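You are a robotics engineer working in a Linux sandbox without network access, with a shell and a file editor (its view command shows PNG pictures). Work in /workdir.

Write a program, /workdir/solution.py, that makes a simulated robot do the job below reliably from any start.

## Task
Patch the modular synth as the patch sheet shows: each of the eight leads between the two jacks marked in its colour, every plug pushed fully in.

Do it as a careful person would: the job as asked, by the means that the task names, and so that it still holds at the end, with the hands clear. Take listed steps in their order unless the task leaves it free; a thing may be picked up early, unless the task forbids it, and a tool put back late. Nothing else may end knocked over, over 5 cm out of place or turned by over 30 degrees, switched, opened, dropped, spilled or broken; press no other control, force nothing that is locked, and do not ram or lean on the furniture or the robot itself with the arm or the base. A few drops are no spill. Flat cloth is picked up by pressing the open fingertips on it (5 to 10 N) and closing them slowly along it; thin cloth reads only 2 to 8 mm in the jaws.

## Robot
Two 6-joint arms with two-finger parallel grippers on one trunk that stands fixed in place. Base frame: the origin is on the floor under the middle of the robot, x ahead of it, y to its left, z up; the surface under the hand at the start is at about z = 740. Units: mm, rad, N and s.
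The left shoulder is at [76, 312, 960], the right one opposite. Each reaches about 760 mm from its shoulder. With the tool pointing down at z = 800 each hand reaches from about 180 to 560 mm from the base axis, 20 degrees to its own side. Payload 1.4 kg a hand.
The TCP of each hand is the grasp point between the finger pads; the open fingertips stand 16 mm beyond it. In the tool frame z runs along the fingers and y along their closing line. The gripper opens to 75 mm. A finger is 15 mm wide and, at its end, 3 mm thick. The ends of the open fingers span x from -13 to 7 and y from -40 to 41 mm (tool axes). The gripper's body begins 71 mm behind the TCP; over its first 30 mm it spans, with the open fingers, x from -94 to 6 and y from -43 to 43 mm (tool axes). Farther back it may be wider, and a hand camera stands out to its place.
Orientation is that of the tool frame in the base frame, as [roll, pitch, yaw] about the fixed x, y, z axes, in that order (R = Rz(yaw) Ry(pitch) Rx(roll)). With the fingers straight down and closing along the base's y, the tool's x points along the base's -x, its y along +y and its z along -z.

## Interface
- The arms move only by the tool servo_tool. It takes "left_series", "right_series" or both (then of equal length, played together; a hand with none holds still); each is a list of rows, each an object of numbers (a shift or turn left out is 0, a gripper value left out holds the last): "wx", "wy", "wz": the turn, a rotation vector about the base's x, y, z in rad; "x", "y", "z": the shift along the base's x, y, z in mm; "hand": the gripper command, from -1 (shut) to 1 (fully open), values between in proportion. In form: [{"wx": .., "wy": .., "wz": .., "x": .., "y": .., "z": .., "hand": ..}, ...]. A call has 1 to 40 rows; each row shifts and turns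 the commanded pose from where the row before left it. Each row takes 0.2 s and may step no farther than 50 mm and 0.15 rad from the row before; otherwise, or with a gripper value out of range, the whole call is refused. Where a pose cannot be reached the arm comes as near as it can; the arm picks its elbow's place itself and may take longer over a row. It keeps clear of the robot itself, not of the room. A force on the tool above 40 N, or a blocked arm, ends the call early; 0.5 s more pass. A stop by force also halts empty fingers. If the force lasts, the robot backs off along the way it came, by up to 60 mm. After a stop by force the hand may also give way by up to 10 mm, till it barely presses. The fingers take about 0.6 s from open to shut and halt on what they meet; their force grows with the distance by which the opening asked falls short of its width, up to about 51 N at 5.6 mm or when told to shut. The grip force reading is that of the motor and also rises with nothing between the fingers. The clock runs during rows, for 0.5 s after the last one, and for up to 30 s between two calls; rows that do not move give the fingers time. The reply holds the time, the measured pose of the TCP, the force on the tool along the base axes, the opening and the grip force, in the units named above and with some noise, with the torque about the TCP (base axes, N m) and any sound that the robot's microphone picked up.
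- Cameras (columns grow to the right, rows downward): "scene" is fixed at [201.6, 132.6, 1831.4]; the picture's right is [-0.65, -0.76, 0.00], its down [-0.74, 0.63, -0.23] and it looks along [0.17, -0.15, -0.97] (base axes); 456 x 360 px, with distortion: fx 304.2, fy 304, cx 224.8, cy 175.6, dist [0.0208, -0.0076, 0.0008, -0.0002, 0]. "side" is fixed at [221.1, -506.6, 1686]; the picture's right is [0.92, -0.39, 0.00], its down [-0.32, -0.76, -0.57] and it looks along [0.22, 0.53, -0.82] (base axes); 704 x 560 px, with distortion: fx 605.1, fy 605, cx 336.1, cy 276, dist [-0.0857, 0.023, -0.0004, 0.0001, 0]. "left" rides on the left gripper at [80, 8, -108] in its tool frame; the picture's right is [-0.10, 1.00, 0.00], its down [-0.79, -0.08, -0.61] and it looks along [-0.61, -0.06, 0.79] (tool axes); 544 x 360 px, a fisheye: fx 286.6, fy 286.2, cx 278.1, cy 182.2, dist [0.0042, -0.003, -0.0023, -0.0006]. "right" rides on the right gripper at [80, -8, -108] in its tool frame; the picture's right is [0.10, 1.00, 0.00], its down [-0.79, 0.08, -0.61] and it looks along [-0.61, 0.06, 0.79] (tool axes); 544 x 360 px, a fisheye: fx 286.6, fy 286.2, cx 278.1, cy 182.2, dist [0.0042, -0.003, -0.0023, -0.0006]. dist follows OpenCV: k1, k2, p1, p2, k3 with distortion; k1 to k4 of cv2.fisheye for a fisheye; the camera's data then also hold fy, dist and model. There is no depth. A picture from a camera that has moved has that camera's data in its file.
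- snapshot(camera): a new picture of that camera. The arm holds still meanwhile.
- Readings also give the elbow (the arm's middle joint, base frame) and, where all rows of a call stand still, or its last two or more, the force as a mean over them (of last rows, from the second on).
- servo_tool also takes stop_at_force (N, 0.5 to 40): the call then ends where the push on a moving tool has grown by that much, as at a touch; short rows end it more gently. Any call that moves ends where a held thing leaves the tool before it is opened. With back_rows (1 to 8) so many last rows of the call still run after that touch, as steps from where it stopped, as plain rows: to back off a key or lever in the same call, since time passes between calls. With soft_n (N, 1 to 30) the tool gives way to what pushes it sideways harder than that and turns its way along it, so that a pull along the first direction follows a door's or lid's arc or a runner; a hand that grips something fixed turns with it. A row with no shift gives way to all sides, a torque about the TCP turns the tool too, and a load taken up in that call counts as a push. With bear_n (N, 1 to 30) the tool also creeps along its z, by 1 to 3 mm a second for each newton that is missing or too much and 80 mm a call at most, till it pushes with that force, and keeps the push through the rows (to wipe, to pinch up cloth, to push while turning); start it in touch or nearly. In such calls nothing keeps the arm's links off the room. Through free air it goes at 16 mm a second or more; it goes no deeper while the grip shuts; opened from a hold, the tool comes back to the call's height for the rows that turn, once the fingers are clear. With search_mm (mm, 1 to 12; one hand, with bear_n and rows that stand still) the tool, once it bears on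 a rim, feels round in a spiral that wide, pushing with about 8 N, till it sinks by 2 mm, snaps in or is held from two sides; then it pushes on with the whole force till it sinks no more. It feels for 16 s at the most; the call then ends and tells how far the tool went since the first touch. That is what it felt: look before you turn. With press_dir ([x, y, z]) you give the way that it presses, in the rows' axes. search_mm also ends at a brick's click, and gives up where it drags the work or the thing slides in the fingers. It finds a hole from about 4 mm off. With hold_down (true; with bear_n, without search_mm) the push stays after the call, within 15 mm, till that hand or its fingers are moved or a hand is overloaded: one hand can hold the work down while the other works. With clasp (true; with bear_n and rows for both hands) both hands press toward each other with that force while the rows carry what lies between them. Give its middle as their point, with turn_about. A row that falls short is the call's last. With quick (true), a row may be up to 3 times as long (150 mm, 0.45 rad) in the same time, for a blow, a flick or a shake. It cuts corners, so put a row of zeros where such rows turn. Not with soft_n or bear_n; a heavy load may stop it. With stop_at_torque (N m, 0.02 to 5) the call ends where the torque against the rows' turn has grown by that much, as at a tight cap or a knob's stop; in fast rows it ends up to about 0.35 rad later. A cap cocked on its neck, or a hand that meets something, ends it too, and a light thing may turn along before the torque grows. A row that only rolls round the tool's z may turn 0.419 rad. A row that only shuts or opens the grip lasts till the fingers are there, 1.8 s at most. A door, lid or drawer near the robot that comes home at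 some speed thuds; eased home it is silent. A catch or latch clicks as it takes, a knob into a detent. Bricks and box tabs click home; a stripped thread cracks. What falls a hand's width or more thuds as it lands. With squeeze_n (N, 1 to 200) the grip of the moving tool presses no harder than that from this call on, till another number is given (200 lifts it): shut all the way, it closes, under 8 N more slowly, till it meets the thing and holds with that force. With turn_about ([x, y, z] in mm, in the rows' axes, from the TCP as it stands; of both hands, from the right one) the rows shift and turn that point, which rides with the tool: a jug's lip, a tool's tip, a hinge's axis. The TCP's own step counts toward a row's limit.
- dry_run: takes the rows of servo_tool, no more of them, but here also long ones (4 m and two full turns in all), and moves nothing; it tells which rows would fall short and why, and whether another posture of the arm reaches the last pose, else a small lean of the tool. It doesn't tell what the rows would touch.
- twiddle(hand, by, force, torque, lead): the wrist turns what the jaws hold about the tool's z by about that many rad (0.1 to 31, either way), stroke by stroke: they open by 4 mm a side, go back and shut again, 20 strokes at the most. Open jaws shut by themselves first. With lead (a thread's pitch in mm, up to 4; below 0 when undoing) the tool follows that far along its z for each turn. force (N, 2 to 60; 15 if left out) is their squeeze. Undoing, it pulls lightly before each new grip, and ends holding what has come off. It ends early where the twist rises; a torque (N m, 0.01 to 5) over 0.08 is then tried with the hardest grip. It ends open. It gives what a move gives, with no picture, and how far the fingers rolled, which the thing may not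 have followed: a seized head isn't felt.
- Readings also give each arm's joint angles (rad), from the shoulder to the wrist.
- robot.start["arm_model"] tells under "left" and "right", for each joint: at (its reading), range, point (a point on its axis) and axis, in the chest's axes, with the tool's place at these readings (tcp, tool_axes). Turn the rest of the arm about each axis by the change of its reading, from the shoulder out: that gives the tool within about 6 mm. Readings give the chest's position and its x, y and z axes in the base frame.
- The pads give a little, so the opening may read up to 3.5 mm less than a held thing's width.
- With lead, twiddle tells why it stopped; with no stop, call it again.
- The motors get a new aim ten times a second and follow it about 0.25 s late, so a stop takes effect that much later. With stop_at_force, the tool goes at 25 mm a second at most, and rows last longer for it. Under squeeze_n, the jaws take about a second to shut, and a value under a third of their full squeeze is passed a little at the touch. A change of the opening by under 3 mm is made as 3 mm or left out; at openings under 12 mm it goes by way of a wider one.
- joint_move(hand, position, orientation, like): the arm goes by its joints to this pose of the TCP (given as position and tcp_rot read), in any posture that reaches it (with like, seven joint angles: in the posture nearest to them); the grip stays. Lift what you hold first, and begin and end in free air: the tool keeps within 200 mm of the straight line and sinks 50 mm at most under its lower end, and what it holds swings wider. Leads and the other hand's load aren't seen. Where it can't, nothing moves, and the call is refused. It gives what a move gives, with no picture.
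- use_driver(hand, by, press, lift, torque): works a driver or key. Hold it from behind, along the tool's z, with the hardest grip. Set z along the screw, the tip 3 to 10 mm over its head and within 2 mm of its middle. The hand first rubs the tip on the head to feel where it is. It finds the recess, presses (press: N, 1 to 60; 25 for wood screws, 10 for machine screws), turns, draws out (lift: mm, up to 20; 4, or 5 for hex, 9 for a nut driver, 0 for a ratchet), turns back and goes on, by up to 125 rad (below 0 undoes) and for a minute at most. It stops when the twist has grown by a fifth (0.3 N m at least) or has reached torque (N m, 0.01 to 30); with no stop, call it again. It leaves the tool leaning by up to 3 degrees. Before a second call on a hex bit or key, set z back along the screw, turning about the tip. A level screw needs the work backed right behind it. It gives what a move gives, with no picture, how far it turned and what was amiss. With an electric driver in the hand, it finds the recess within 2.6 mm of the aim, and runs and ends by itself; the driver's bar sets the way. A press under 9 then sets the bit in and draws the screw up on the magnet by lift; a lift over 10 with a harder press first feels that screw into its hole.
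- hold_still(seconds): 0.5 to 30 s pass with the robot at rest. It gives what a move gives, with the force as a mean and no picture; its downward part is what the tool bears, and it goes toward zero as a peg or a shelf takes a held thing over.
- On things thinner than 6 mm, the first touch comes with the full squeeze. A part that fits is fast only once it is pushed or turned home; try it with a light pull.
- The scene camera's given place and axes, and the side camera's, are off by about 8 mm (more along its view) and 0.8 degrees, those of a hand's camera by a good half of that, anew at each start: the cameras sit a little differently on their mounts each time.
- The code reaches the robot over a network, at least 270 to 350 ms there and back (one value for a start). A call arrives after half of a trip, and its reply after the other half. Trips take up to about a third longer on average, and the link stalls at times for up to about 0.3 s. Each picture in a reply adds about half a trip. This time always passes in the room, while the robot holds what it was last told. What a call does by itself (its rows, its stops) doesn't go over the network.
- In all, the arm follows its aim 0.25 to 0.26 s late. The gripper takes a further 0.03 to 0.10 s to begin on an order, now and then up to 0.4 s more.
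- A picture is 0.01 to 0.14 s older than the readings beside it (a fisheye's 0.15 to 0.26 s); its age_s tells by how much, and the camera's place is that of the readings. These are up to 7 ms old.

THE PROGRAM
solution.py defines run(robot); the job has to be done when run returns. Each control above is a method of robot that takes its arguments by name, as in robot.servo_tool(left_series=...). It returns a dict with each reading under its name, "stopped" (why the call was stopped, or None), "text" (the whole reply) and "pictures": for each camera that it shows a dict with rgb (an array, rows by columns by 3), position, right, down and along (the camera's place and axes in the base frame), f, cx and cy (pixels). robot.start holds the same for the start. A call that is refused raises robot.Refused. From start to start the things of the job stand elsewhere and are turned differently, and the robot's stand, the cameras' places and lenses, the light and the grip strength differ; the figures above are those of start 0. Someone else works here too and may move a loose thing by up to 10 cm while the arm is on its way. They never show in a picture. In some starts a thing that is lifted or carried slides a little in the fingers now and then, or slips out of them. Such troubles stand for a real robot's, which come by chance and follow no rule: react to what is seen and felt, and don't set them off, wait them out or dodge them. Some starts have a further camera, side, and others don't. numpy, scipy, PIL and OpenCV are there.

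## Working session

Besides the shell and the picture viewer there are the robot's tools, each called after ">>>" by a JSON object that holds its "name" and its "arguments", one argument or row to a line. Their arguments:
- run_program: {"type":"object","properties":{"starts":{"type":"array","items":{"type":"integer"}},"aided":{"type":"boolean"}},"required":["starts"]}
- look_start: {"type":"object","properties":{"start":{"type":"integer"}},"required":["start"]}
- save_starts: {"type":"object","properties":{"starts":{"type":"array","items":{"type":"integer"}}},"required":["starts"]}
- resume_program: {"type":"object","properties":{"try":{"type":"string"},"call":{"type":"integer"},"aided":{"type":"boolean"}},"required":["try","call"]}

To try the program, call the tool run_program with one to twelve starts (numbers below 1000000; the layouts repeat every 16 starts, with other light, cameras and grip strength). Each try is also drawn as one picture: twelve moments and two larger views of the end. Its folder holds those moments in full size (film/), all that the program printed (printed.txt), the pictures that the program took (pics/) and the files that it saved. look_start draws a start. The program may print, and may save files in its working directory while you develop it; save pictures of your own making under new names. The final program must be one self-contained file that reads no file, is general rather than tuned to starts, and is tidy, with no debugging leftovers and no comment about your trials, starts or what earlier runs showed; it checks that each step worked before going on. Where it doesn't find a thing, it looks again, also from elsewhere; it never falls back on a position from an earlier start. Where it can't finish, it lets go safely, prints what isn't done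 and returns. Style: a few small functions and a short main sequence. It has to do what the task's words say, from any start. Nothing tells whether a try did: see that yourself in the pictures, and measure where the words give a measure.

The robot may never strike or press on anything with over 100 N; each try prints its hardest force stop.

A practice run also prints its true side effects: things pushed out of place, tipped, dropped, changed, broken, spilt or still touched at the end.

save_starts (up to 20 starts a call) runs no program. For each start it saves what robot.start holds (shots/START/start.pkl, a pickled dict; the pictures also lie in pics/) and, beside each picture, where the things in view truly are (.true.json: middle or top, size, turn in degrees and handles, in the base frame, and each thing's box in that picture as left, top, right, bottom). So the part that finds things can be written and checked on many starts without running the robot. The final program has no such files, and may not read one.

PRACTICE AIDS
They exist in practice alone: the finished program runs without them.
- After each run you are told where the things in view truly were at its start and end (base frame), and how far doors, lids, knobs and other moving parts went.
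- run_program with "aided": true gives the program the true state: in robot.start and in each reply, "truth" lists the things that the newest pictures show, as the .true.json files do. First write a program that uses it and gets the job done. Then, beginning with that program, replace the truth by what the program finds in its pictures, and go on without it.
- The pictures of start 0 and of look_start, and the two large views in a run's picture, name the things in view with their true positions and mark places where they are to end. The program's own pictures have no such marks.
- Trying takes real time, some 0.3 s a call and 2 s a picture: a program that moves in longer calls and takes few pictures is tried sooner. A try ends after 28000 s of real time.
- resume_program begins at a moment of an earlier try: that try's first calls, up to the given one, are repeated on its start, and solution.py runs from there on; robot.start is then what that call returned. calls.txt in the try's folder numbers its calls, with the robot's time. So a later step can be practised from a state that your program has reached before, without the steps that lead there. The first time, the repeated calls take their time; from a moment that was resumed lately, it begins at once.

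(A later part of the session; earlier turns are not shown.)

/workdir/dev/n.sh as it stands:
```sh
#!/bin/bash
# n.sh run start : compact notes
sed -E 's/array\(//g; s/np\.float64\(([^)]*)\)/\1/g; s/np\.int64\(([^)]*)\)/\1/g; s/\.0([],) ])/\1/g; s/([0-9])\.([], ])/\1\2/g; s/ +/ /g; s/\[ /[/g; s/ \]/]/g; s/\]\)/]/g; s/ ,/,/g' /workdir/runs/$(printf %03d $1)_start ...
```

```bash
cd /workdir; cat src/g_take.py
```

```text
# ---------------------------------------------------------------- taking a plug

GRIP_POINT = np.array([-2, 0, 11.7])
TIP_REACH = 26.5
NARROW, WIDE = 16.0, 44.0
Grasp = namedtuple('Grasp', 'cost p R way opening')


def tilted(plug, slope):
    """The plug with its rear end lifted or lowered to a slope."""
    ahead = unit(plug.axis * [1, 1, 0])
    axis = np.cos(slope) * ahead - np.sin(slope) * UP
    return Plug(plug.middle + 19 * (plug.axis - axis), axis, plug.score)


def best_hold(bench, arm, plug, holds, most_slant=180):
    """The best pose for the fingers around a plug, or None.

    Each hold has its own cost, the slant of the fingers to the plug, their twist, distance from the tip and opening."""
    index, roll = grid(np.arange(len(holds)), np.radians(np.arange(-180, 180, 5)))
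    cost, slant, twist, reach, opening = np.array(holds, float)[index].T
    slant, axis = np.radians(slant)[:, None], about(2, np.radians(twist)) @ plug.axis
    level = unit(np.cross(axis, UP) + [1e-6, 0, 0])
    way = np.cos(roll)[:, None] * np.cross(axis, level) + np.sin(roll)[:, None] * level
    x, z = np.sin(slant) * axis - np.cos(slant) * way, np.cos(slant) * axis + np.sin(slant) * way
    R, way = np.stack([x, np.cross(z, x), z], -1), np.sign(slant) * way
    sunk = max(0, TABLE + 4.5 - plug.middle[2])
    corner = np.clip((slant % np.pi - 1.5) / 0.7, 0, 1) * [6, 0, 0.8]
    p = plug.middle + sunk * UP + (MIDDLE - reach)[:, None] * axis - (R @ (GRIP_POINT + corner)[..., None])[..., 0]
    before = p - 40 * way + 10 * UP
    margin = np.minimum(inverse(arm.hand, p, R)[1], inverse(arm.hand, before, R)[1])
    margin[np.arctan2(x @ plug.axis, z @ plug.axis) > np.radians(most_slant)] = 0
    gap, dig = np.full(len(p), -np.inf), np.zeros(len(p))
    for width in np.unique(opening):
        i = np.flatnonzero((opening == width) & (margin > 0.05) & (way[:, 2] < 0.2))
        dig[i] = TABLE - carried(p[i], R[i], finger_points(width))[..., 2].min(1)
        i = i[dig[i] < 3]
        gap[i] = np.minimum(bench.clearance(arm, p[i], R[i], width, 5)[2],
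                            bench.clearance(arm, before[i], R[i], WIDE)[2])
    failed = sum(((R * axes).sum((1, 2)) > 2.85) for at, axes in bench.misses if norm(at - plug.middle) < 20)
    cost, gap = cost + 2 * failed, np.where(failed > 1, -np.inf, gap)
    cost += np.maximum(dig, 0) + np.maximum(14 - gap, 0) / 4 + 4 * np.maximum(0.25 - margin, 0) + 0.7 * (1 + way[:, 2])
    i = np.argmin(cost + 1e3 * (gap < 4))
    return Grasp(cost[i], p[i] - sunk * UP, R[i], way[i], opening[i]) if gap[i] >= 4 else None


def loose_grasp(bench, arm, plug):
    """The best way to take a plug just for moving it, or None."""
    return best_hold(bench, arm, plug, [
        (abs(slant - 85) / 30 + flip / 90 + abs(twist) / 8 + (MIDDLE - reach) / 3,
         slant - flip, twist, reach, 22 + twist ** 2 / 130)
        for slant in (58, 72, 90, 108, 122, 133) for flip in (0, 180)
        for twist in (0, -22, 22, -40, 40, -54, 54, -66, 66) for reach in (MIDDLE, 20)])


def plugging_grasp(bench, arm, plug, twists=(0, -20, 20, -36, 36)):
    """The best way to take a plug so that it can be plugged in, or None.

    A plug that its cord lifts only a little is pressed flat by the hand's heel, so it is taken as a lying one."""
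    rise, grasp = -plug.axis[2], None
    if rise < 0.45:
        grasp = best_hold(bench, arm, tilted(plug, 0), [
            (abs(slant - 52) / 5 + abs(twist) / 9, slant, twist,
             TIP_REACH - np.clip(30 * rise + abs(twist) / 12, 0, 3.5), NARROW + abs(twist) / 2)
            for slant in (46, 49, 52, 55, 57.5, 60) for twist in twists], 61)
    if rise > 0.25 and not grasp:
        grasp = best_hold(bench, arm, plug, [
            (abs(slant - 45) / 7 + (TIP_REACH - reach) / 3 + abs(twist) / 9 + (opening == NARROW),
             slant, twist, reach, opening + abs(twist) / 4)
            for slant in (41, 45, 49, 53, 56.5) for reach in (TIP_REACH, 23.5)
            for twist in twists for opening in (28, NARROW)[:1 if twist else 2]], 57)
    return grasp


def look_closer(bench, arm, colour, plug, shift):
    view = bench.look(arm, 0)
    found = refine_plug([(view, colour_map(bench, view, colour))], plug.middle, plug.axis, shift, 0.03 * shift)
    say('closer', found.middle - plug.middle, np.degrees(np.arccos(min(1, found.axis @ plug.axis))), found.score)
    if found.score < 0.32:
        raise Setback('the plug is no longer there')
    return laid_flat(found, view)._replace(middle=found.middle) if plug.axis[2] == 0 else found


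def descend(arm, goal, R, way, beyond):
    """Goes along the way in short steps, to so far beyond the goal or until the hand is held up."""
    most, stalls = min(11 - arm.read('force') @ way, 15), 0
    for _ in range(10):
        left = (goal - arm.pose()[0]) @ way
        arm.move(goal + (3.5 - left) * way, R)
        now = (goal - arm.pose()[0]) @ way
        stalls = stalls + 1 if left - now < 1.5 else 0
        say('down', now, (arm.pose()[0] - goal) @ R[:, 1], arm.read('force'), arm.read('moment') @ R[:, 1])
        if now < 1.5 - beyond or stalls > np.clip(now // 2.5, 0, 2) or -arm.read('force') @ way > most:
            return


def approach(bench, arm, colour, plug, plan):
    """Brings the open fingers close to a plug; gives the plug as last seen and the grasp for it."""
    grasp = plan(bench, arm, plug)
    travel(bench, arm, arm.solve(grasp.p - 55 * grasp.way + 10 * UP, grasp.R), opening=SLIT, still=1)
    bench.look(arm)
    arm.move(grasp.p - 38 * grasp.way + 5 * UP, grasp.R, opening=max(WIDE, grasp.opening), step=10, still=2)
    near = look_closer(bench, arm, colour, plug, 5.0)
    again = plan(bench, arm, near)
    if again and norm(rotvec(again.R @ grasp.R.T)) < 0.5:
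        plug, grasp = near, again
    elif near.axis @ plug.axis < 0.98:
        raise Setback('the plug lies otherwise than it seemed')
    arm.move(grasp.p + near.middle - plug.middle - 18 * grasp.way, grasp.R,
             step=10, opening=max(32, grasp.opening), still=1)
    near = look_closer(bench, arm, colour, near, 1.5)
    return near, grasp._replace(p=grasp.p + near.middle - plug.middle)


def grip_plug(bench, arm, colour, plug, plan):
    """Grips a plug and notes how it sits in the fingers."""
    plug, grasp = approach(bench, arm, colour, plug, plan)
    lying = carried(grasp.p, grasp.R, finger_points(0))[:, 2].min() < TABLE + 5
    arm.move(grasp.p - (9 if lying else 6) * grasp.way, grasp.R, opening=grasp.opening, step=5, still=1)
    descend(arm, grasp.p, grasp.R, grasp.way, 12 if lying else 3.5)
    if lying and arm.read('moment') @ grasp.R[:, 1] < -0.7:
        steeper = grasp.R @ about(1, -0.08)
        say('steeper')
        descend(arm, grasp.p + (grasp.R - steeper) @ GRIP_POINT, steeper, grasp.way, 12)
    p, R = arm.pose()
    short = (grasp.p - p) @ grasp.way
    arm.doubt = 0.07 + abs(plug.axis[2]) / 2 if lying else 0.11
    plug = tilted(plug, 0) if lying else plug
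    arm.axis = about(1, 0 if lying else 0.07) @ unit((plug.axis @ R) * [1, 0, 1])
    arm.tip = ((plug.middle - lying * (short - 3) * grasp.way - p) @ R) * [1, 0, 1] + MIDDLE * arm.axis
    arm.grip(0)
    say('opening', arm.read('opening'), 'tip', arm.tip, 'slant', np.degrees(arm.slant()), 'cost', grasp.cost, 'way', grasp.way, 'short', short, grasp.opening, 'twist', np.degrees(np.arcsin(plug.axis @ R[:, 1])))
    if not arm.holds_plug():
        raise Setback('the plug was missed')
    arm.shift(25 * UP - 15 * grasp.way, step=12)
    if short > 4.5 and not lying and plan is plugging_grasp:
        raise Setback('the grip is too shallow')


def take(bench, arm, colour, plug, plan):
    """Takes a plug; a way that fails is noted, so that another is chosen next time."""
    try:
        grip_plug(bench, arm, colour, plug, plan)
    except Setback:
        bench.misses.append((plug.middle, arm.pose()[1]))
        raise


def let_go(arm):
    arm.grip(30)
    arm.shift(-30 * arm.pose()[1][:, 2], step=12)
    arm.follow([raised(arm, arm.joints(), 860)], step=20)


def pull_from_wall(bench, colour, plug):
    """Slides a finger down between the synth's wall and a plug that lies against it, and draws the plug out."""
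    step = bench.off_wall(plug.middle)
    out, wall = unit(step), np.r_[(plug.middle - step)[:2], TABLE + 4.5]
    holds = [(0, slant, 0, MIDDLE, 13) for slant in (90, -90)]
    choices = [(grasp.cost + RNG.random(), arm, grasp) for arm in bench.arms.values()
               for grasp in [best_hold(bench, arm, Plug(wall + 16 * out, np.cross(out, UP), 1), holds)] if grasp]
    if not choices:
        raise Setback('the plug at the wall cannot be reached')
    _, arm, grasp = min(choices, key=lambda choice: choice[0])
    gap = ((carried(grasp.p, grasp.R, finger_points(13)[:20]) - wall) @ out).min()
    goal = grasp.p - min(gap + 1, 16 - norm(step)) * out
    say('wall', norm(step), arm.hand, grasp.cost, grasp.R[:, 2], gap, (goal - grasp.p) @ out)
    travel(bench, arm, arm.solve(goal + 25 * out + 50 * UP, grasp.R), opening=13, still=1)
    for aside, height in ((7, 25), (1, 14), (0, 11)):
        bench.look(arm)
        say('wall at', (arm.pose()[0] - goal) @ out, (arm.pose()[0] - goal)[2], arm.read('force'))
        if aside == 0 and (arm.pose()[0] - goal) @ out > 5.5:
            raise Setback('the finger does not get behind the plug')
        arm.move(goal + aside * out + height * UP, grasp.R, step=5, still=1)
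    descend(arm, goal, grasp.R, -UP, 12)
    arm.grip(0)
    arm.shift(50 * out + 4 * UP, step=6)
    say('wall opening', arm.width, arm.read('opening'))
    bench.seen[colour] = wall + 50 * out
    let_go(arm)


# ---------------------------------------------------------------- carrying a lead

HANGING = 1130.0


def carry(arm, goals, step=25.0):
    arm.follow(goals, step=step)
    if arm.read('opening') < arm.width - 1.5:
        raise Setback('the lead did not stay in the fingers')


def hanging_over(arm, point, height):
    """Joint angles from which the loose end of a held lead hangs above a point, or as near as can be."""
    lean, back = grid(np.radians([45, 35, 25, 55, 15]), np.arange(0, 200, 10))
    azimuth = arm.radial(point)
    p = np.r_[point[:2], height] - np.outer(np.sign(arm.axis[0]) * 50 + back, heading(azimuth))
    q, margin = inverse(arm.hand, p, leaning(azimuth, lean))
    return q[np.argmin(back + 30 * np.abs(lean - lean[0]) + 1e4 * (margin < 0.05))]


def swing_over(bench, arm, colour, landing):
    """Lifts a whole lead clear of the others, and lowers its free end onto a point."""
    start = bench.seen[colour]
    corner = np.array([landing[0], start[1], TABLE])
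    carry(arm, [raised(arm, arm.joints(), 900), hanging_over(arm, start, HANGING)])
    bench.seen[colour] = landing
    carry(arm, [hanging_over(arm, *stop) for stop in ((corner, HANGING), (landing, HANGING), (landing, 900))])


def open_spots(bench, colour, taker):
    """Places and headings for a plug of a loose lead, with room for the cord behind it, each with its cost."""
    others = [place for other, place in bench.seen.items() if other != colour and not bench.filled_jacks(other)]
    for inset, y, side in zip(*grid([65, 100, 135], np.arange(*bench.span, 45), [1, -1])):
        point = np.array([np.interp(y, *bench.edge) + inset, y, TABLE])
        azimuth = side * np.pi / 2 + np.clip(taker.radial(point), -0.35, 0.35)
        lead = point - np.outer([0, 70, 140, 200], heading(azimuth))
        spare = min(bench.inset(lead).min() - 60, bench.room(lead).min() - 30,
                    lead[-1, 1] + 90 - bench.span[0], bench.span[1] + 90 - lead[-1, 1])
        if spare > 0:
            yield max(40 - spare, 0) / 20 + sum(2 for place in others if norm(place - lead).min() < 70), point, azimuth


def tethered_spots(bench, colour):
    """Places and headings for a plug whose lead is in a jack: along the synth's front, each with its cost."""
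    jack = bench.filled_jacks(colour)[0]
    for aside, distance, swing in zip(*grid([-130, -100, -65, 65, 100, 130], [55, 75, 95], [1.3, 1.6, 1.9])):
        point = bench.before_synth(jack_place(jack)[1] + aside, distance)
        if bench.inset(point) > 30:
            cost = norm(point - bench.seen[colour]) / 50 + abs(abs(aside) - 115) / 20 + 3 * abs(swing - 1.45)
            taut = max(norm((point - bench.jack(jack))[:2]) - 160, 0) / 6
            yield cost + taut, point, rotvec(bench.synth[1])[2] + swing * np.sign(aside)


def handy_places(bench, colour):
    """Ways for a lead's loose plug to lie so that an arm can take it and plug it in, each with its cost."""
    for taker, costs in reachable_jacks(bench, colour).items():
        spots = tethered_spots(bench, colour) if bench.filled_jacks(colour) else open_spots(bench, colour, taker)
        for cost, point, azimuth in spots:
            plugs = [Plug(point + 4.5 * UP, heading(azimuth + error), 1) for error in (0, -0.3, 0.3)]
            grasps = [plugging_grasp(bench, taker, plug, [0]) for plug in plugs]
            if any(grasps):
                yield cost + sum(grasp.cost if grasp else 8 for grasp in grasps) / 2 + min(costs.values()), plugs[0]


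def lay_down(bench, arm, colour):
    """Sets the held plug on the table where it is easy to take."""
    hold = [(0, np.degrees(arm.slant()), 0, (arm.tip - GRIP_POINT) @ arm.axis, 30)]
    choices = [(cost + 0.4 * grasp.cost + 4 * slope + RNG.random(), plug, grasp)
               for cost, plug in handy_places(bench, colour) for slope in (0, 0.2, 0.45)
               for grasp in [best_hold(bench, arm, tilted(plug, slope), hold)] if grasp]
    if not choices:
        raise Setback('there is no place to lay the plug')
    _, plug, grasp = min(choices, key=lambda choice: choice[0])
    say('lay', plug.middle, np.degrees(np.arctan2(plug.axis[1], plug.axis[0])), np.degrees(np.arcsin(-(grasp.R @ arm.axis)[2])), _)
    if not bench.filled_jacks(colour):
        swing_over(bench, arm, colour, plug.middle - 190 * plug.axis)
    bench.seen[colour] = plug.middle
    set_down(arm, grasp, 8)


def set_down(arm, grasp, beyond):
    above = arm.solve(grasp.p - 40 * grasp.way + 10 * UP, grasp.R)
    carry(arm, [raised(arm, arm.joints(), 865), raised(arm, above, 860), above], 20)
    arm.move(grasp.p + 14 * UP, grasp.R, step=8, still=1)
    descend(arm, grasp.p, grasp.R, -UP, beyond)
    let_go(arm)


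def cord_parts(bench, colour, plug):
    """Short straight parts of a loose lead's cord, away from its plugs; each is given like a plug."""
    view = look_at(bench, plug.middle - 130 * plug.axis, 70, np.array([-110, 0, 260]))
    X = view.at_height(np.argwhere(colour_map(bench, view, colour) > 0.15)[:, ::-1], TABLE + 2)
    X = X[free_space(bench, colour)(X) & (np.abs(norm(X - plug.middle) - 150) < 60)]
    for point in RNG.permutation(X)[:120]:
        near = X[norm(X - point) < 10]
        spread, axes = np.linalg.svd(near - near.mean(0), full_matrices=False)[1:]
        if len(near) > 15 and spread[0] > 2.5 * spread[1]:
            yield Plug(near.mean(0) + 2.5 * UP, axes[0], 1)


def take_cord(bench, colour, plug):
    """Grips a loose lead near the middle of its cord; gives the arm."""
    holds = [(abs(slant - 108) / 30 + abs(twist) / 10, slant - flip, twist, MIDDLE, 28)
             for slant in (90, 108, 122, 133) for flip in (0, 180) for twist in (0, -20, 20)]
    arm = bench.arms['left' if plug.middle[1] - 150 * plug.axis[1] > 0 else 'right']
    choices = [(grasp.cost - norm(part.middle - plug.middle) / 25, grasp)
               for part in cord_parts(bench, colour, plug) for grasp in [best_hold(bench, arm, part, holds)] if grasp]
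    if not choices:
        raise Setback('no part of the lead can be reached')
    grasp = min(choices, key=lambda choice: choice[0])[1]
    say('cord', len(choices), grasp.cost, grasp.p, grasp.R[:, 2], grasp.R[:, 1])
    travel(bench, arm, arm.solve(grasp.p + 45 * UP, grasp.R), opening=grasp.opening, still=1)
    bench.look(arm)
    arm.move(grasp.p + 9 * UP, grasp.R, step=10, still=1)
    descend(arm, grasp.p, grasp.R, -UP, 12)
    arm.grip(0)
    arm.follow([raised(arm, arm.joints(), TABLE + 80)], step=15, still=1)
    view, arm.axis = bench.look(arm, 0), UP
    beside = carried(*arm.pose(), np.stack(grid([0], np.arange(-12, 12), np.arange(5, 30)), 1))
    say('cord opening', arm.read('opening'), (sample(colour_map(bench, view, colour), view.project(beside)) > 0.05).sum())
    if sample(colour_map(bench, view, colour), view.project(beside)).max() < 0.05:
        raise Setback('the cord was missed')
    return arm


def fetch_by_cord(bench, colour, plug):
    """Lifts a lead whose plugs are out of reach by its cord, and lays it down where they are easy to take."""
    arm = take_cord(bench, colour, plug)
    holds = [(0, slant, 0, MIDDLE, 30) for slant in (108, -72)]
    choices = [(cost + 0.4 * grasp.cost + RNG.random(), plug, grasp) for cost, plug in handy_places(bench, colour)
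               for bend in [Plug(plug.middle - 170 * plug.axis, np.cross(plug.axis, UP), 1)]
               for grasp in [best_hold(bench, arm, bend, holds)] if grasp]
    if not choices:
        raise Setback('there is no place to lay the lead')
    _, plug, grasp = min(choices, key=lambda choice: choice[0])
    say('lay', plug.middle, np.degrees(np.arctan2(plug.axis[1], plug.axis[0])), _)
    swing_over(bench, arm, colour, plug.middle)
    set_down(arm, grasp, 0)
```

```bash
cd /workdir; ls runs | tail -5; cat dev/seg.sh; grep -n "" runs/032*/printed.txt | grep -E "push|hover|side|SETBACK|plan|DONE|upright|foot|after|opening" | cut -c1-230 | head -150
```

```text
031_start1
031_start10
031_start4
031_start9
032_start30
#!/bin/bash
# seg.sh run start from to [grep]
/workdir/dev/n.sh $1 $2 | awk -v a=$3 -v b=$4 '{n=substr($1,2)+0; if(n>=a&&n<=b) print}' | sed -E 's/^\[([0-9]+) [0-9]+s\]/\1/; s/(\.[0-9])[0-9]/\1/g' | grep -E "${5:-.}" | cut -c1-170
```

```bash
cd /workdir; dev/seg.sh 32 30 0 420 "push|hover|side|SETBACK|plan|DONE|upright|foot|after|opening" | cut -c1-200
```

```text
3 plan (0, 3) right az 36.1 lean 54.5 cost 2.2 eye 28.4
16 side -0.0 0.3 1 2.4 -6 0.3 [([489, 6, 833], 1), ([534, -68, 803], 0)]
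16 plan (0, 3) right az 36.1 lean 52.5 cost 0.6 eye 33.6
18 hover [0.6 1.7 5.8]
20 hover [0.6 2.2 4.5]
22 hover [0.1 1.5 2.1]
24 hover [-0.6 -0.6 0.3]
27 push True [-1.0 -1.1 -0.4] cmd [0 0 -4.5] felt [-0.1 0.1 6.3] 0 [([485, 6, 816], 4), ([534, -68, 803], 0)]
29 push True [0.0 0.1 -3.3] cmd [0 0 -9] felt [2.8 3.6 4] 0 [([485, 7, 813], 3), ([534, -68, 803], 0)]
31 push True [1.3 0.3 -7.6] cmd [0.8 1.0 -13.5] felt [4.6 1.9 8.7] 0 [([485, 6, 809], 1), ([534, -68, 803], 0)]
35 upright 20.0
43 push True [0.2 -0.0 -8.3] cmd [0 0 -4.5] felt [1 1.5 9.2] 0 [([485, 6, 809], 1), ([534, -68, 803], 0)]
45 push True [0.2 -0.0 -9.1] cmd [0.3 0.4 -9] felt [1.2 0.4 12.7] 0 [([485, 6, 808], 1), ([534, -68, 803], 0)]
47 push True [0.1 0.1 -10.1] cmd [0.6 0.5 -13.5] felt [1.1 0 16.5] 0 [([485, 6, 807], 1), ([534, -68, 803], 0)]
49 after [-2.9 -3.0 -17.7] [-1 -1.5 23.2]
53 foot (0, 3) 139 0.501717796923832
59 push True [-0.3 -0.5 -9.2] cmd [0 0 -4.5] felt [-0.6 -1.7 3] 0 [([485, 6, 803], 1), ([534, -68, 803], 0)]
61 push True [-0.3 -0.6 -9.3] cmd [-0.1 -0.5 -9] felt [2.2 1.9 9.5] 0 [([485, 6, 803], 1), ([534, -68, 803], 0)]
63 push True [-0.3 -0.4 -9.3] cmd [0.4 0.0 -13.5] felt [0.7 1.4 14.5] 0 [([485, 6, 803], 1), ([534, -68, 803], 0)]
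65 push True [-1.4 -1.1 -9.3] cmd [0.6 0.4 -18] felt [-1.2 -0.8 17.9] 1 [([485, 6, 803], 1), ([534, -68, 803], 0)]
67 push True [-1.4 -1.0 -9.3] cmd [0.3 0.2 -22.5] felt [1.4 0.4 23] 2 [([484, 6, 803], 2), ([534, -68, 803], 0)]
69 push True [-0.0 -0.2 -9.6] cmd [0.7 0.3 -27] felt [0.4 0.9 25.4] 3 [([484, 6, 803], 2), ([534, -68, 803], 0)]
71 push True [-0.5 -0.5 -9.8] cmd [0.8 0.6 -31.5] felt [1.7 1.1 26.2] 4 [([485, 6, 803], 0), ([534, -68, 803], 0)]
73 push True [-2.0 -1.3 -10] cmd [1.3 0.9 -36] felt [3.7 1.7 27] 5 [([485, 6, 803], 0), ([534, -68, 803], 0)]
75 push True [-1.5 -0.9 -10.1] cmd [2.4 1.4 -40.5] felt [1.9 1.9 33.3] 6 [([484, 6, 803], 2), ([534, -68, 803], 0)]
80 DONE green (0, 3) False
94 opening 8.6 tip [17.5 0 28.1] slant 56.7 cost 4.3 way [0.1 0.0 -0.9] short 7.4 16 twist -0.4
98 plan (1, 8) left az -18.8 lean 50.7 cost 2.5 eye 30.5
111 side 0.0 0.4 1 1.2 1.5 0.7 [([546, -124, 829], 6), ([455, -234, 749], 69)]
111 plan (1, 8) left az -18.8 lean 52.2 cost 3.2 eye 26.7
113 hover [-0.6 -0.7 3.7]
115 hover [1.3 -1.3 6.1]
117 hover [-0.0 0.9 2.4]
119 hover [0.5 0.5 2.0]
122 push True [-0.3 0.0 -2.4] cmd [0 0 -4.5] felt [2.2 -2.5 3.8] 0 [([547, -123, 814], 5), ([456, -234, 749], 70)]
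124 push True [-0.3 0.2 -6.6] cmd [0 0 -9] felt [-1.1 1.8 7.7] 0 [([547, -122, 810], 5), ([455, -234, 746], 80)]
128 upright 38.0
136 push True [-0.1 0.0 -7.5] cmd [0 0 -4.5] felt [1.8 -2.8 7.2] 0 [([546, -122, 809], 2), ([454, -234, 746], 81)]
138 push True [-0.1 0.0 -8.3] cmd [0.5 -0.8 -9] felt [0 -1.1 10.7] 0 [([546, -122, 808], 2), ([454, -234, 746], 80)]
140 push True [-0.2 0.0 -9.4] cmd [0.5 -1.1 -13.5] felt [-2.7 2.4 14.8] 0 [([546, -122, 807], 2), ([454, -234, 746], 80)]
142 after [-4.5 2.8 -19.1] [2.1 -1 23.7]
146 foot (1, 8) 127 1.0
148 DONE blue (1, 8) True
165 opening 8.6 tip [14.0 0 26.9] slant 54.4 cost 4.9 way [0 -0 -1] short 4.2 34 twist 36.5
167 plan (0, 5) right az 26.1 lean 52.4 cost 0.7 eye 30.2
180 side 1.9 0.4 1 -6.1 4.5 0.4 [([545, -122, 803], 0), ([496, -50, 831], 18)]
180 plan (0, 5) right az 26.1 lean 52.9 cost 1.8 eye 30.7
182 hover [-0.5 -1.3 3.6]
184 hover [0.1 0.4 2.8]
187 push True [0.1 0.4 -0.3] cmd [0 0 -4.5] felt [0.4 0.8 4.9] 0 [([545, -122, 803], 0), ([500, -45, 815], 17)]
189 push True [1.2 0.4 -1.9] cmd [0 0 -9] felt [0.8 1.2 6.2] 0 [([545, -122, 803], 0), ([501, -45, 813], 17)]
191 push True [1.8 0.4 -2.5] cmd [0 0 -13.5] felt [0.6 -0.4 15.2] 0 [([545, -122, 803], 0), ([501, -45, 813], 17)]
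197 hover [-3.5 -1.0 0.4]
199 hover [-2.9 0.1 1.5]
201 hover [-0.8 0.2 3.2]
204 push True [1.6 0.0 -1.3] cmd [0 0 -4.5] felt [0.3 1.8 3.2] 0 [([545, -122, 803], 0), ([501, -45, 814], 17)]
206 push True [1.4 0.5 -1.9] cmd [0 0 -9] felt [-0.6 0 10.8] 0 [([545, -122, 803], 0), ([501, -45, 813], 17)]
212 hover [-2.1 -1.4 2.3]
214 hover [0.2 0.0 4.1]
216 hover [-1.2 -0.6 2.1]
218 hover [-0.3 -0.0 2.1]
221 push True [0.9 -0.1 -0.6] cmd [0 0 -4.5] felt [0.5 -0.7 3.1] 0 [([545, -122, 803], 0), ([500, -46, 815], 17)]
223 push True [1.3 0.0 -0.8] cmd [0 0 -9] felt [1.3 0.6 8.7] 0 [([545, -122, 803], 0), ([500, -45, 815], 17)]
225 push True [1.2 0.3 -2.4] cmd [0 0 -13.5] felt [3.3 1.5 11.7] 0 [([545, -122, 803], 0), ([501, -45, 813], 17)]
230 plan (0, 5) right az 26.1 lean 52.9 cost 1.8 eye 30.7
243 side 0.2 0.4 1 -0.5 6 0.1 [([545, -122, 803], 0), ([501, -47, 832], 17)]
244 plan (0, 5) right az 26.1 lean 52.9 cost 1.8 eye 30.7
257 side 0.1 0.4 1 -1.2 6 0.2 [([545, -122, 803], 0), ([501, -48, 831], 18)]
257 plan (0, 5) right az 26.1 lean 54.9 cost 5.3 eye 25.8
259 hover [-0.5 0.8 5.1]
261 hover [-0.1 1.0 1.3]
263 hover [-0.0 -0.3 0.7]
266 push True [-0.4 -0.6 -0.3] cmd [0 0 -4.5] felt [2 1 4.3] 0 [([545, -122, 803], 0), ([499, -46, 815], 16)]
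268 push True [0.0 -0.6 -0.8] cmd [0 0 -9] felt [1.7 -0.2 7.3] 0 [([545, -122, 803], 0), ([500, -46, 815], 16)]
270 push True [1.2 -0.1 -2.6] cmd [0 0 -13.5] felt [5.7 4.7 7.2] 0 [([545, -122, 803], 0), ([500, -45, 813], 15)]
272 push True [2.6 0 -3.8] cmd [1.7 1.4 -18] felt [4.3 2.9 10] 0 [([545, -122, 803], 0), ([499, -46, 812], 12)]
274 push False [1.5 0.2 -3.0] cmd [3 2.2 -22.5] felt [6.2 3 12.3] 0 [([545, -122, 803], 0), ([498, -47, 811], 8)]
276 push False [2.6 -0.5 -2.2] cmd [4.8 3.1 -22.5] felt [1.8 0.3 11] 1 [([545, -122, 803], 0), ([498, -47, 811], 8)]
282 hover [-1.5 -3.3 -4.0]
284 hover [-2.4 -3.4 -3.8]
286 hover [3.8 3.6 10.3]
288 hover [1.3 7.9 9.2]
291 push True [-2.6 4.2 -0.3] cmd [0 0 -4.5] felt [-4.9 -2.5 9] 0 [([541, -126, 803], 0), ([490, -48, 815], 6)]
297 hover [-1.2 0.0 2.4]
299 hover [0.7 -1 3.7]
301 hover [0.4 -0.7 2.4]
304 push True [2 -1.2 1.0] cmd [0 0 -4.5] felt [1.1 0.5 4.6] 0 [([541, -126, 803], 0), ([495, -52, 816], 6)]
306 push True [1.7 -1.3 0.5] cmd [0 0 -9] felt [3.8 2.2 4.9] 0 [([541, -126, 803], 0), ([495, -52, 816], 6)]
308 push True [2.2 -1.6 -0.3] cmd [0 0 -13.5] felt [2 1.2 11.6] 0 [([541, -126, 803], 0), ([496, -52, 815], 6)]
314 hover [-1.1 -3.0 1.4]
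316 hover [-0.9 -0.9 2.4]
318 hover [-1.3 -0.7 1.5]
320 hover [-0.5 -0.3 1.8]
323 push True [2.4 1.3 -0.3] cmd [0 0 -4.5] felt [1.7 1.8 2.3] 0 [([541, -126, 803], 0), ([495, -50, 815], 6)]
325 push True [1.6 1.3 -0.2] cmd [0 0 -9] felt [-0.1 -0.4 9] 0 [([541, -126, 803], 0), ([495, -50, 815], 6)]
331 hover [-1.5 0.7 1.4]
333 hover [-1.9 0.5 1.2]
335 hover [-1.5 0.1 1.9]
337 hover [1.1 1.2 4.5]
340 push True [-0.0 -0.6 1.3] cmd [0 0 -4.5] felt [-2.3 -1.7 6.8] 0 [([541, -126, 803], 0), ([493, -52, 817], 6)]
342 push True [-0.4 -0.7 1.3] cmd [0 0 -9] felt [-1.8 -0.9 12.2] 0 [([541, -126, 803], 0), ([493, -52, 817], 6)]
347 SETBACK next_step ['blue'] the hole was not found
372 opening 8.6 tip [14.1 0 27.2] slant 54.1 cost 1.0 way [0 -0 -1] short 3.3 16 twist -3.3
374 plan (0, 5) right az 26.1 lean 52.1 cost 0.5 eye 31.2
387 side 3.6 0.4 1 -7.8 18 0.3 [([541, -126, 803], 0), ([487, -57, 827], 16)]
387 SETBACK next_step ['blue'] the plug cannot be brought to the jack as it is held
416 opening 9 tip [13.6 0 26.8] slant 54.1 cost 1.1 way [0 -0 -1] short 4.5 16 twist -2.4
418 plan (0, 5) right az 29.3 lean 52.1 cost 0.7 eye 30.6
```

```bash
cd /workdir; cat src/d_plugs.py
```

```text
# ---------------------------------------------------------------- plugs in pictures

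PIN = 14.0
MIDDLE = 24.0
UNKNOWN = 0.3
SYNTH_SHARES = {'orange': [((-67, y, -51), (67, y + 14, 3)) for y in (-180, 166)],
                'black': [((-67, y, -51), (67, y + 18, 3)) for y in (-182, 164)]
                + [((-67, y, -1), (67, y + 59, 1)) for y in (-112, 53)]
                + [((-67, -182, -51), (-26, 182, 3)), ((24, -182, -1), (67, 182, 19))]}
Plug = namedtuple('Plug', 'middle axis score')


def covered(view, X):
    """Marks the pixels of a solid that these points fill."""
    mask = np.zeros_like(view.clear)
    uv = view.project(X).astype(int)
    uv = uv[(uv >= 0).all(1) & (uv < mask.shape[::-1]).all(1)]
    mask[uv[:, 1], uv[:, 0]] = 1
    return cv2.morphologyEx(mask, cv2.MORPH_CLOSE, np.ones((13, 13)))


def colour_strength(view, colour):
    """How much each pixel looks like that colour, from 0 to 1."""
    rgb = cv2.GaussianBlur(view.rgb, (0, 0), 0.6)
    if colour != 'black':
        return np.clip(1.4 * likeness_to(colour, chroma(rgb) - view.white) - 0.25, 0, 1)
    light = rgb.mean(2)
    around = cv2.morphologyEx(light, cv2.MORPH_CLOSE, np.ones((27, 27)))
    return np.clip((0.85 - light / (around + 1)) / 0.45, 0, 1) * (norm(chroma(rgb) - view.white) < 0.25)


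def colour_map(bench, view, colour):
    """How much each pixel looks like a loose part of that lead; zero where the background could not tell."""
    like = colour_strength(view, colour)
    if colour == bench.faint:
        like = cv2.morphologyEx(np.minimum(2.3 * like, 1), cv2.MORPH_CLOSE, np.ones((5, 5)))
    broad = cv2.dilate(cv2.erode(np.float32(like > 0.3), np.ones((27, 27))), np.ones((61, 61)))
    known = view.clear * (1 - broad)
    feet = map(jack_place, bench.plugged if colour == 'black' else bench.filled_jacks(colour))
    for low, high in SYNTH_SHARES.get(colour, []) + [(foot - [6, 6, 0], foot + [6, 6, 30]) for foot in feet]:
        filling = grid(*[np.linspace(a, b, min(60, int(b - a))) for a, b in zip(low, high)])
        known *= 1 - covered(view, bench.place(np.stack(filling, 1)))
    return ((like - UNKNOWN) * known).astype(np.float32)


def plug_pattern():
    """Points around a plug's outline: length from the tip, offset to the side, weight, shift with the view."""
    parts = [([16, 20, 24, 28, 32], [-3.6, 3.6], 0.8, 0), ([15.2], [-3, 0, 3], 0.3, 1), ([39, 44, 50], [0], 0.3, 0),
             ([16, 20, 24, 28, 32], [-6.5, 6.5], -0.6, 0), ([12.6], [-3.2, 3.2], -0.3, 1),
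             ([4, 9], [0], -0.2, 1), ([40, 45], [-5.2, 5.2], -0.3, -1)]
    return np.array([(s, t, w / len(ss) / len(ts), k) for ss, ts, w, k in parts for s in ss for t in ts]).T / [
        [1], [1], [1.4], [1]]


PATTERN = plug_pattern()


def plug_score(sights, middle, axis):
    """How well plugs with these middles and axes (toward the tip) fit the (view, colour map) pairs; at most 1."""
    length, aside, weight, shift = PATTERN
    total = 0
    for view, image in sights:
        ray = unit(middle - view.t)
        across = np.cross(axis, ray)
        bulge = 4 * np.abs((axis * ray).sum(-1)) / np.maximum(norm(across), 0.3)
        ahead = MIDDLE - length + shift * bulge[..., None]
        X = middle[..., None, :] + ahead[..., None] * axis[..., None, :] + aside[:, None] * unit(across)[..., None, :]
        total = total + sample(image, view.project(X)) @ weight
    return total / len(sights)


def refine_plug(sights, middle, axis, shift=2.0, lean=0.15):
    """The best fit near a guess. One view leaves the plug's distance and its lean toward the camera as they are."""
    ray = unit(middle - sights[0][0].t)
    along = np.outer(ray, ray)
    free, swing = (np.eye(3), np.eye(3)) if len(sights) > 1 else (np.eye(3) - along, along)

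    def plugs(x):
        return middle + x[..., :3] @ free, turn(x[..., 3:] @ swing) @ axis

    def score(x):
        middles, axes = plugs(x)
        sunk = TABLE + 1 - middles[:, 2] - np.minimum(MIDDLE * axes[:, 2], -10 * axes[:, 2] - 3)
        doubt = 0.02 * np.maximum(sunk, 0) if len(sights) > 1 else 0.015 * (1 - axes @ axis) / lean ** 2
        return plug_score(sights, middles, axes) - doubt

    best, value = maximise(score, [shift] * 3 + [lean] * 3, 8, 150)
    return Plug(*plugs(best), value)


def laid_flat(plug, view):
    """The plug that lies flat on the table and looks the same in this view."""
    ends = view.at_height(view.project(plug.middle + np.outer([0, 10], plug.axis)), TABLE + 4.5)
    return Plug(ends[0], unit(ends[1] - ends[0]), plug.score)


def find_plugs(sights, allowed):
    """The plugs that these sights show, the best first. With one sight they are taken to lie on the table."""
    view, image = sights[0]
    heights, slopes = ([4.5], [0]) if len(sights) == 1 else (np.arange(3, 78, 4), [0, 22, 45, 68, 88])
    rows, columns = np.nonzero(cv2.blur(image, (3, 3)) > 0.2)
    middles = np.concatenate([view.at_height(np.c_[columns, rows], TABLE + z) for z in heights])
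    middles = middles[allowed(middles)]
    if len(middles) == 0:
        return []
    thick = sum(sample(cv2.GaussianBlur(m, (0, 0), 2.5) - cv2.GaussianBlur(m, (0, 0), 9), v.project(middles))
                for v, m in sights)
    middles = middles[np.argsort(-thick)[:8000]]
    middles = middles[np.sort(np.unique(middles // 2.5, axis=0, return_index=True)[1])[:800]]
    axes = np.concatenate([np.cos(s) * heading(np.linspace(0, 2 * np.pi, int(1 + 24 * np.cos(s)), False))
                           - np.sin(s) * UP for s in np.radians(slopes)])
    scores = np.stack([plug_score(sights, middles, axis + 0 * middles) for axis in axes], 1)
    fits, plugs = [], []
    for _ in range(6):
        i, j = np.unravel_index(scores.argmax(), scores.shape)
        fits.append(refine_plug(sights, middles[i], axes[j]))
        scores[norm(middles - fits[-1].middle) < 8] = scores[i] = -1
    for fit in sorted(fits, key=lambda plug: -plug.score):
        pixels = [view.project(plug.middle + np.outer(np.arange(-22, 15, 4), plug.axis)) for plug in plugs]
        apart = 7 * view.focal[0] / norm(fit.middle - view.t)
        if fit.score > 0.5 and all(norm(line - view.project(fit.middle)).min() > apart for line in pixels):
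            flat = len(sights) == 1 or (fit.middle[2] < TABLE + 8 + 12 * max(fit.axis[2], 0) and fit.axis[2] > -0.17)
            plugs.append(laid_flat(fit, view) if flat else fit)
    return plugs[:2]


def paleness(rgb):
    """High for the table and the panel's light parts, and low for any plug, even a pink one."""
    return np.minimum(rgb.min(2), np.maximum(2.2 * rgb[..., 1] - 1.2 * rgb[..., 0], 0.3 * rgb[..., 1]))


def held_tips(views, mount, tip, axis):
    """The likely tips of a held plug in tool axes, with their contrast, from the outline that these views share."""
    camera = View(views[0].picture, *mount)
    image = np.log(np.max([paleness(view.rgb) for view in views], axis=0) + 20)
    outline = [(13.3, y, -1, 0) for y in (-3.6, -3, -2.4, 2.4, 3, 3.6)] + [(0, 0, -1, 0)] * 2
    outline += [(s, k * 1.7, 0, k) for s in (3, 6, 9, 12) for k in (-1, 1)] + [(14.3, k * 4.4, 0, k) for k in (-1, 1)]
    X, outward = np.moveaxis(np.reshape(outline, (-1, 2, 2)) @ [-axis, [0, 1, 0]], 1, 0)
    along, aside = grid(np.arange(-9, 16, 0.1), np.arange(-1.5, 1.5, 0.1))
    tips = tip * [1, 0, 1] + np.outer(along, axis) + np.outer(aside, [0, 1, 0])
    contrast = sum(k * sample(image, camera.project(tips[:, None] + X + k * d * outward))
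                   for k in (1, -1) for d in (0.3, 0.7)).mean(1) / 2
    least = max(0.12, contrast.max() - 0.13)
    while contrast.max() > least:
        best = contrast.argmax()
        yield tips[best], contrast[best]
        contrast[np.abs(along - along[best]) < 2.5] = 0


def held_plug(views, poses, tip, axis, ray, doubt):
    """The tip and axis of a held plug in tool axes, and how clearly these views from the side show its pin.

    The tip lies on the ray, and the axis is off by about doubt. Each view but the first has a tool pose, and is
    compared with those before it."""
    depth, swing = grid(np.arange(-10, 10, 0.25), np.radians(np.arange(-27, 28, 1.5)))
    tips, axes = tip + np.outer(depth, ray), about(1, swing) @ axis
    length, aside = grid([1, 3, 5, 7, 9, 11], [-2.7, -1, 1, 2.7])
    images = [view.rgb / view.rgb.mean() for view in views]
    total = -0.01 * ((swing / doubt) ** 2 + (depth / min(40 * doubt, 5)) ** 2)
    for i, (view, (p, R)) in enumerate(zip(views[1:], poses), 1):
        window = np.ix_(*[np.clip(np.arange(-60, 60) + int(c), 0, size - 1)
                          for c, size in zip(view.project(p + R @ tip)[::-1], view.grey.shape)])
        change = np.min([np.abs(images[i] - np.median(images[i][window] / (earlier[window] + 1e-3)) * earlier).mean(2)
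                         for earlier in images[:i]], axis=0)
        change = np.minimum(change / 0.25, 1) - 0.4
        for finger in np.swapaxes(finger_points(9)[:70].reshape(-1, 2, 5, 3), 0, 1):
            hull = cv2.convexHull(view.project(carried(p, R, finger.reshape(-1, 3))).round().astype(np.int32))
            cv2.polylines(cv2.fillConvexPoly(change, hull, 0), [hull], True, 0, 2)
        ends, ways = p + tips @ R.T, axes @ R.T
        across = unit(np.cross(ways, ends - view.t))
        X = ends[:, None] - length[:, None] * ways[:, None] + aside[:, None] * across[:, None]
        total = total + sample(change, view.project(X)) @ np.sign(2 - np.abs(aside)) / 12 / len(poses)
    best = total.argmax()
    return tips[best], axes[best], total[best]
```

```bash
cd /workdir; cat dev/t97.py; cat dev/hook.py; cat dev/lib.py | head -80
```

```text
# one line per plugging take
import re,subprocess,sys,numpy as np,pickle
from lib import runs
T=[]
for r in [x for a in sys.argv[1].split(',') for x in (runs(int(a)) if ':' not in a else [a])]:
    txt=subprocess.run(['./n.sh',*r.split(':')],capture_output=True,text=True).stdout
    cur=None
    for line in txt.splitlines():
        m=re.match(r'\[(\d+) \d+s\] (.*)',line)
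        if not m: continue
        n,s=int(m[1]),m[2]; w=s.split()
        if w[0]=='found' and '[([' in s: fnd=re.search(r'\], (-?\d+), (-?\d+), ([\d.]+)',s)
        if w[0]=='take':
            cur=dict(r=r,n=n,c=w[1],h=w[2][0],j=w[3][1]+'.'+w[4][:-1],pecks=0,d1=None,rounds=0,end=None,sides=[],tilt=None,slope=int(fnd[2]),stage=1,twist=None); T.append(cur)
        if cur is None: continue
        if w[0]=='opening':
            cur['slant0']=cur['slant']=float(w[w.index('slant')+1]); cur['short']=float(w[w.index('short')+1]); cur['twist']=float(w[-1])
        if w[0]=='side':
            cur['sides'].append((float(w[1]),float(w[4]),float(w[5]),float(w[6])))
            if float(w[6])>=(0.25,0.2,0.12)[min(len(cur['sides'])-1,2)]: cur['slant']+=float(w[5])
        if w[0]=='plan': cur['tilt']=cur['slant']-float(w[w.index('lean')+1]); cur['eye']=float(w[-1]) if 'eye' in w else 0
        if w[0]=='push':
            z=-float(re.search(r'\[[^\]]* ([^ \]]+)\]',s)[1]); c=float(re.search(r'cmd \[[^\]]* ([^ \]]+)\]',s)[1])
            if cur['stage']==1:
                cur['pecks']+=c==-4.5; cur['d1']=z
            else: cur['rounds']+=c==-4.5; cur['fmax']=max(cur.get('fmax',0),-c)
        if w[0]=='upright': cur['stage']=2
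        if w[0]=='DONE': cur['end']='ok' if 'True' in s else 'ok?'; cur=None
        elif w[0]=='SETBACK' and w[1]=='next_step': cur['end']=s.split('] ')[-1].replace('the plug ','')[:22]; cur=None
pickle.dump(T,open('/tmp/T.pk','wb'))
def stat(name,sel):
    S=[t for t in T if t['twist'] is not None and sel(t)]
    if S: print(f"{name:22s} n={len(S):3d} ok={np.mean([str(t['end']).startswith('ok') for t in S]):.2f} smooth={np.mean([t['end']=='ok' and t['pecks']==1 and t['rounds']<=1 for t in S]):.2f} slant={np.mean([t['slant'] for t in S]):.1f}±{np.std([t['slant'] for t in S]):.1f}", dict(zip(*[a.tolist() for a in np.unique([str(t['end']) for t in S if not str(t['end']).startswith('ok')],return_counts=True)])))
for a,b in ((0,10),(10,28),(28,60)): stat(f'twist {a}-{b}',lambda t:a<=abs(t['twist'])<b)
for a,b in ((-9,1),(1,3),(3,5),(5,7),(7,9),(9,20)): stat(f'tilt {a}-{b}',lambda t:t['tilt'] is not None and a<=t['tilt']<b and t['pecks'])
for a,b in ((3,4),(4,5),(5,6),(6,7),(7,20)): stat(f'd1 {a}-{b}',lambda t:t['stage']==2 and t['d1'] and a<=t['d1']<b)
for a,b in ((0,5),(5,15),(15,26),(26,90)): stat(f'slope {a}-{b}',lambda t:a<=abs(t['slope'])<b)

# ================================================================ development hooks
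import pickle, time, sys
np.set_printoptions(precision=2, suppress=True, linewidth=200)
LOG = open('log.pk', 'wb'); T0 = time.time()
def rec(kind, **kw):
    pickle.dump((kind, Proxy.n, kw), LOG); LOG.flush()
def pack(r):
    r = {k: v for k, v in r.items() if k not in ('arm_model',)}
    if 'pictures' in r:
        r['pictures'] = {c: dict(p, rgb=cv2.imencode('.png', p['rgb'])[1]) for c, p in r['pictures'].items() if c in SIDE}
    return r
class Proxy:
    n = 0; t = 0; truth = None
    def __init__(s, robot):
        s.robot, s.start, s.Refused = robot, robot.start, robot.Refused; rec('start', r=pack(robot.start))
    def __getattr__(s, name):
        def f(**kw):
            if Proxy.n > CALLS: raise RuntimeError('call cap')
            r = getattr(s.robot, name)(**kw); Proxy.n += 1; Proxy.t = r.get('time', Proxy.t)
            if name == 'snapshot': Proxy.truth = r.get('truth')
            rec('call', name=name, kw=kw, r=pack(r))
            if r.get('stopped') and 'as was asked' not in r['stopped']: say('STOP', r['stopped'][:150])
            if r.get('heard'): say('heard', r['heard'])
            return r
        return f
TXT = open('notes.txt', 'w')
def say(*a):
    print(f'[{Proxy.n} {Proxy.t:.0f}s]', *[round(float(x), 2) if isinstance(x, (float, np.floating)) else x for x in a], file=TXT, flush=True)
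def truth(c): return [(t['centre'], t.get('tilt')) for t in Proxy.truth or [] if t['name'].startswith(c) and 'plug' in t['name']]
def state(b):
    return dict(synth=b.synth, sheet=b.sheet, patch=b.patch, plugged=set(b.plugged), edge=b.edge, span=b.span, seen=dict(b.seen), arms={h: dict(offset=a.offset, mount=a.mount, white=a.white) for h, a in b.arms.items()})
_look = Bench.look
def look(self, arm, *a, **k):
    o = arm.offset.copy(); v = _look(self, arm, *a, **k)
    p, R, _ = forward(arm.hand, v.joints + o); p1, R1 = arm.tool_of(v)
    rec('look', hand=arm.hand, t=v.t, R=v.R, met=v.met, opening=float(arm.read('opening')), moved=p1 - p, state=state(self), caller=sys._getframe(1).f_code.co_name)
    return v
Bench.look = look
_run = run
def run(robot):
    try: _run(Proxy(robot))
    except Exception:
        import traceback; say(traceback.format_exc()[-900:]); print("EXC")
    finally: say('end', 'real', time.time() - T0)
import glob,pickle,sys
for f in sorted(glob.glob('/workdir/src/[a-y]_*.py')): exec(compile(open(f).read(),f,'exec'))
np.set_printoptions(precision=2,suppress=True,linewidth=200)
from mont import mont,snaps,rundir
def start(s): return pickle.load(open(f'/workdir/shots/{s}/start.pkl','rb'))
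def given(p):
    u,_,v=np.linalg.svd(np.array([p['right'],p['down'],p['along']],float).T); return np.array(p['position'],float),u@v
def rpose(st,h): return np.array(st[h+'_position']),Rotation.from_euler('xyz',st[h+'_tcp_rot']).as_matrix()
def draw(im,uv,s,col=(255,0,0),r=1):
    for u in np.asarray(uv).reshape(-1,2):
        if np.abs(u).max()<5000: cv2.circle(im,tuple(((u+.5)*s*16-8).astype(int)),int(r*16),col,-1,cv2.LINE_AA,4)
    return im
def big(rgb,s): return cv2.resize(np.clip(rgb,0,255).astype(np.uint8),None,fx=s,fy=s,interpolation=cv2.INTER_CUBIC)
class Log:
    def __init__(s,r):
        s.dir=rundir(r); s.calls={}; s.looks={}; s.recs=[]
        with open(s.dir+'/log.pk','rb') as f:
            while True:
                try: k,n,kw=pickle.load(f)
                except Exception: break
                if k=='start': s.start=kw['r']
                elif k=='call': s.calls[n]=kw
                elif k=='look': s.looks[n]=kw
                else: s.recs.append((k,n,kw))
        s.snaps=[n for n,c in s.calls.items() if c['name']=='snapshot']
    def pic(s,n):
        c=s.calls[n]; p=c['r']['pictures'][c['kw']['camera']]; return dict(p,rgb=cv2.imdecode(p['rgb'],1))
    def view(s,n):
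        l=s.looks[n]; a=l['state']['arms'][l['hand']]; v=View(s.pic(n),*a['mount']); v.clear=gripper_mask(v,l['opening']); v.white=a['white']; v.t,v.R,v.met=l['t'],l['R'],l['met']; v.synth=l['state']['synth']; v.mount=a['mount']; return v
    def img(s,n,flip=True):
        im=s.pic(n)['rgb']; im=(im[::-1,::-1] if flip else im).copy(); return cv2.putText(im,s.dir.split('_')[-1][5:]+':'+str(n)+s.calls[n]['kw']['camera'][0],(3,14),0,.5,(255,255,0),1,cv2.LINE_AA)
    def truth(s,n,c): return [(t['centre'],t.get('tilt')) for t in s.calls[n]['r'].get('truth') or [] if t['name'].startswith(c) and 'plug' in t['name']]
def runs(r): return [f"{r}:{d.split('start')[-1]}" for d in sorted(glob.glob(f'/workdir/runs/{r:03d}_start*'),key=lambda d:int(d.split('start')[-1]))]
say=lambda *a:None; FIRST={c:1 for c in COLOURS}
```

```bash
cd /workdir/dev; grep -l "held_plug" t*.py; ls ../runs | sed 's/_start.*//' | uniq -c | tr '\n' ' '; nproc
```

```text
t31.py
t79.py
      1 002       1 003       1 004       1 005       1 006       1 007       1 008       1 009       1 010       1 011       1 012       1 013       1 014       8 015       2 016       8 017       4 018       1 019       1 020       4 021       6 022       8 023       4 024       4 025       4 026       4 027       1 028       8 029      10 030       4 031       1 032 2
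```

```bash
cd /workdir/dev; cat t79.py; cat n.sh; for r in 21 22 23 24 25 26 27 29 30; do for d in ../runs/0${r}_start*; do s=${d##*start}; echo -n "$r:$s=$(./n.sh $r $s | grep ' side ' | grep -c '(\[') "; done; done
```

```text
from lib import *
import time
def case(L,n,kw):
    ns=[k for k in sorted(L.looks) if k<=n and L.looks[k]['caller']=='watch_lowering'][-7:]
    own=[L.view(k) for k in ns if L.looks[k]['hand']==kw['hand']]; side=[L.view(k) for k in ns if L.looks[k]['hand']!=kw['hand']]; mount=own[0].mount
    poses=[(v.t-v.R@mount[1].T@mount[0],v.R@mount[1].T) for v in own]
    return own,side,mount,poses
def profile(views,mount,tip,axis):
    camera = View(views[0].picture, *mount)
    image = np.log(np.max([view.rgb.min(2) for view in views], axis=0) + 20)
    outline = [(13.3, y, -1, 0) for y in (-3.6, -3, -2.4, 2.4, 3, 3.6)] + [(0, 0, -1, 0)] * 2
    outline += [(s, k * 1.7, 0, k) for s in (3, 6, 9, 12) for k in (-1, 1)] + [(14.3, k * 4.4, 0, k) for k in (-1, 1)]
    X, outward = np.moveaxis(np.reshape(outline, (-1, 2, 2)) @ [-axis, [0, 1, 0]], 1, 0)
    along, aside = grid(np.arange(-9, 9, 0.1), np.arange(-1.5, 1.5, 0.1))
    tips = tip * [1, 0, 1] + np.outer(along, axis) + np.outer(aside, [0, 1, 0])
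    c = sum(k * sample(image, camera.project(tips[:, None] + X + k * d * outward)) for k in (1, -1) for d in (0.3, 0.7)).mean(1) / 2
    return along,tips,c,image,camera
if __name__=='__main__':
  ims=[]; marg=[]
  for r in sys.argv[1].split(','):
    L=Log(r)
    for k,n,kw in L.recs:
        if k!='grip': continue
        own,side,mount,poses=case(L,n,kw); along,tips,c,image,cam=profile(own,mount,kw['tip0'],kw['axis0'])
        i=c.argmax(); j=np.argmax(c-9*(np.abs(along-along[i])<2)); marg.append(c[i]-c[j])
        if c[i]-c[j]<.1 or abs(along[i])>4.5:
            s=[held_plug(side,poses,tips[m],kw['axis0'],unit(tips[m]-mount[0]),.11)[2] for m in (i,j)]
            print(r,n,kw['colour'],f'h {along[i]:.1f} {c[i]:.2f} side {s[0]:.2f} | h {along[j]:.1f} {c[j]:.2f} side {s[1]:.2f}')
            p=cam.project(kw['tip0']).round().astype(int); o=p-[20,42]; im=big(np.max([v.rgb for v in own],0)[o[1]:o[1]+84,o[0]:o[0]+40],3)
            draw(im,cam.project(tips[i])-o,3,(0,255,0),2); draw(im,cam.project(tips[j])-o,3,(255,0,0),2); ims.append(cv2.putText(im[::-1,::-1].copy(),str(n),(2,12),0,.45,(255,255,0)))
  print(len(marg),np.percentile(marg,[5,25,50])); mont(ims,11,1)
#!/bin/bash
# n.sh run start : compact notes
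sed -E 's/array\(//g; s/np\.float64\(([^)]*)\)/\1/g; s/np\.int64\(([^)]*)\)/\1/g; s/\.0([],) ])/\1/g; s/([0-9])\.([], ])/\1\2/g; s/ +/ /g; s/\[ /[/g; s/ \]/]/g; s/\]\)/]/g; s/ ,/,/g' /workdir/runs/$(printf %03d $1)_start$2/notes.txt
21:0=11 21:1=8 21:2=6 21:3=9 22:1=3 22:2=4 22:4=5 22:5=4 22:6=2 22:7=2 23:10=0 23:12=3 23:14=1 23:4=5 23:5=4 23:6=0 23:7=2 23:8=4 24:1=9 24:10=9 24:4=10 24:7=11 25:1=16 25:10=11 25:5=15 25:7=11 26:16=11 26:18=10 26:19=11 26:22=11 27:24=0 27:25=0 27:27=0 27:29=0 29:28=0 29:30=0 29:31=0 29:34=0 29:35=0 29:37=0 29:39=0 29:42=0 30:30=0 30:32=0 30:33=0 30:36=0 30:38=0 30:41=0 30:46=0 30:51=0 30:55=0 30:58=0 
```

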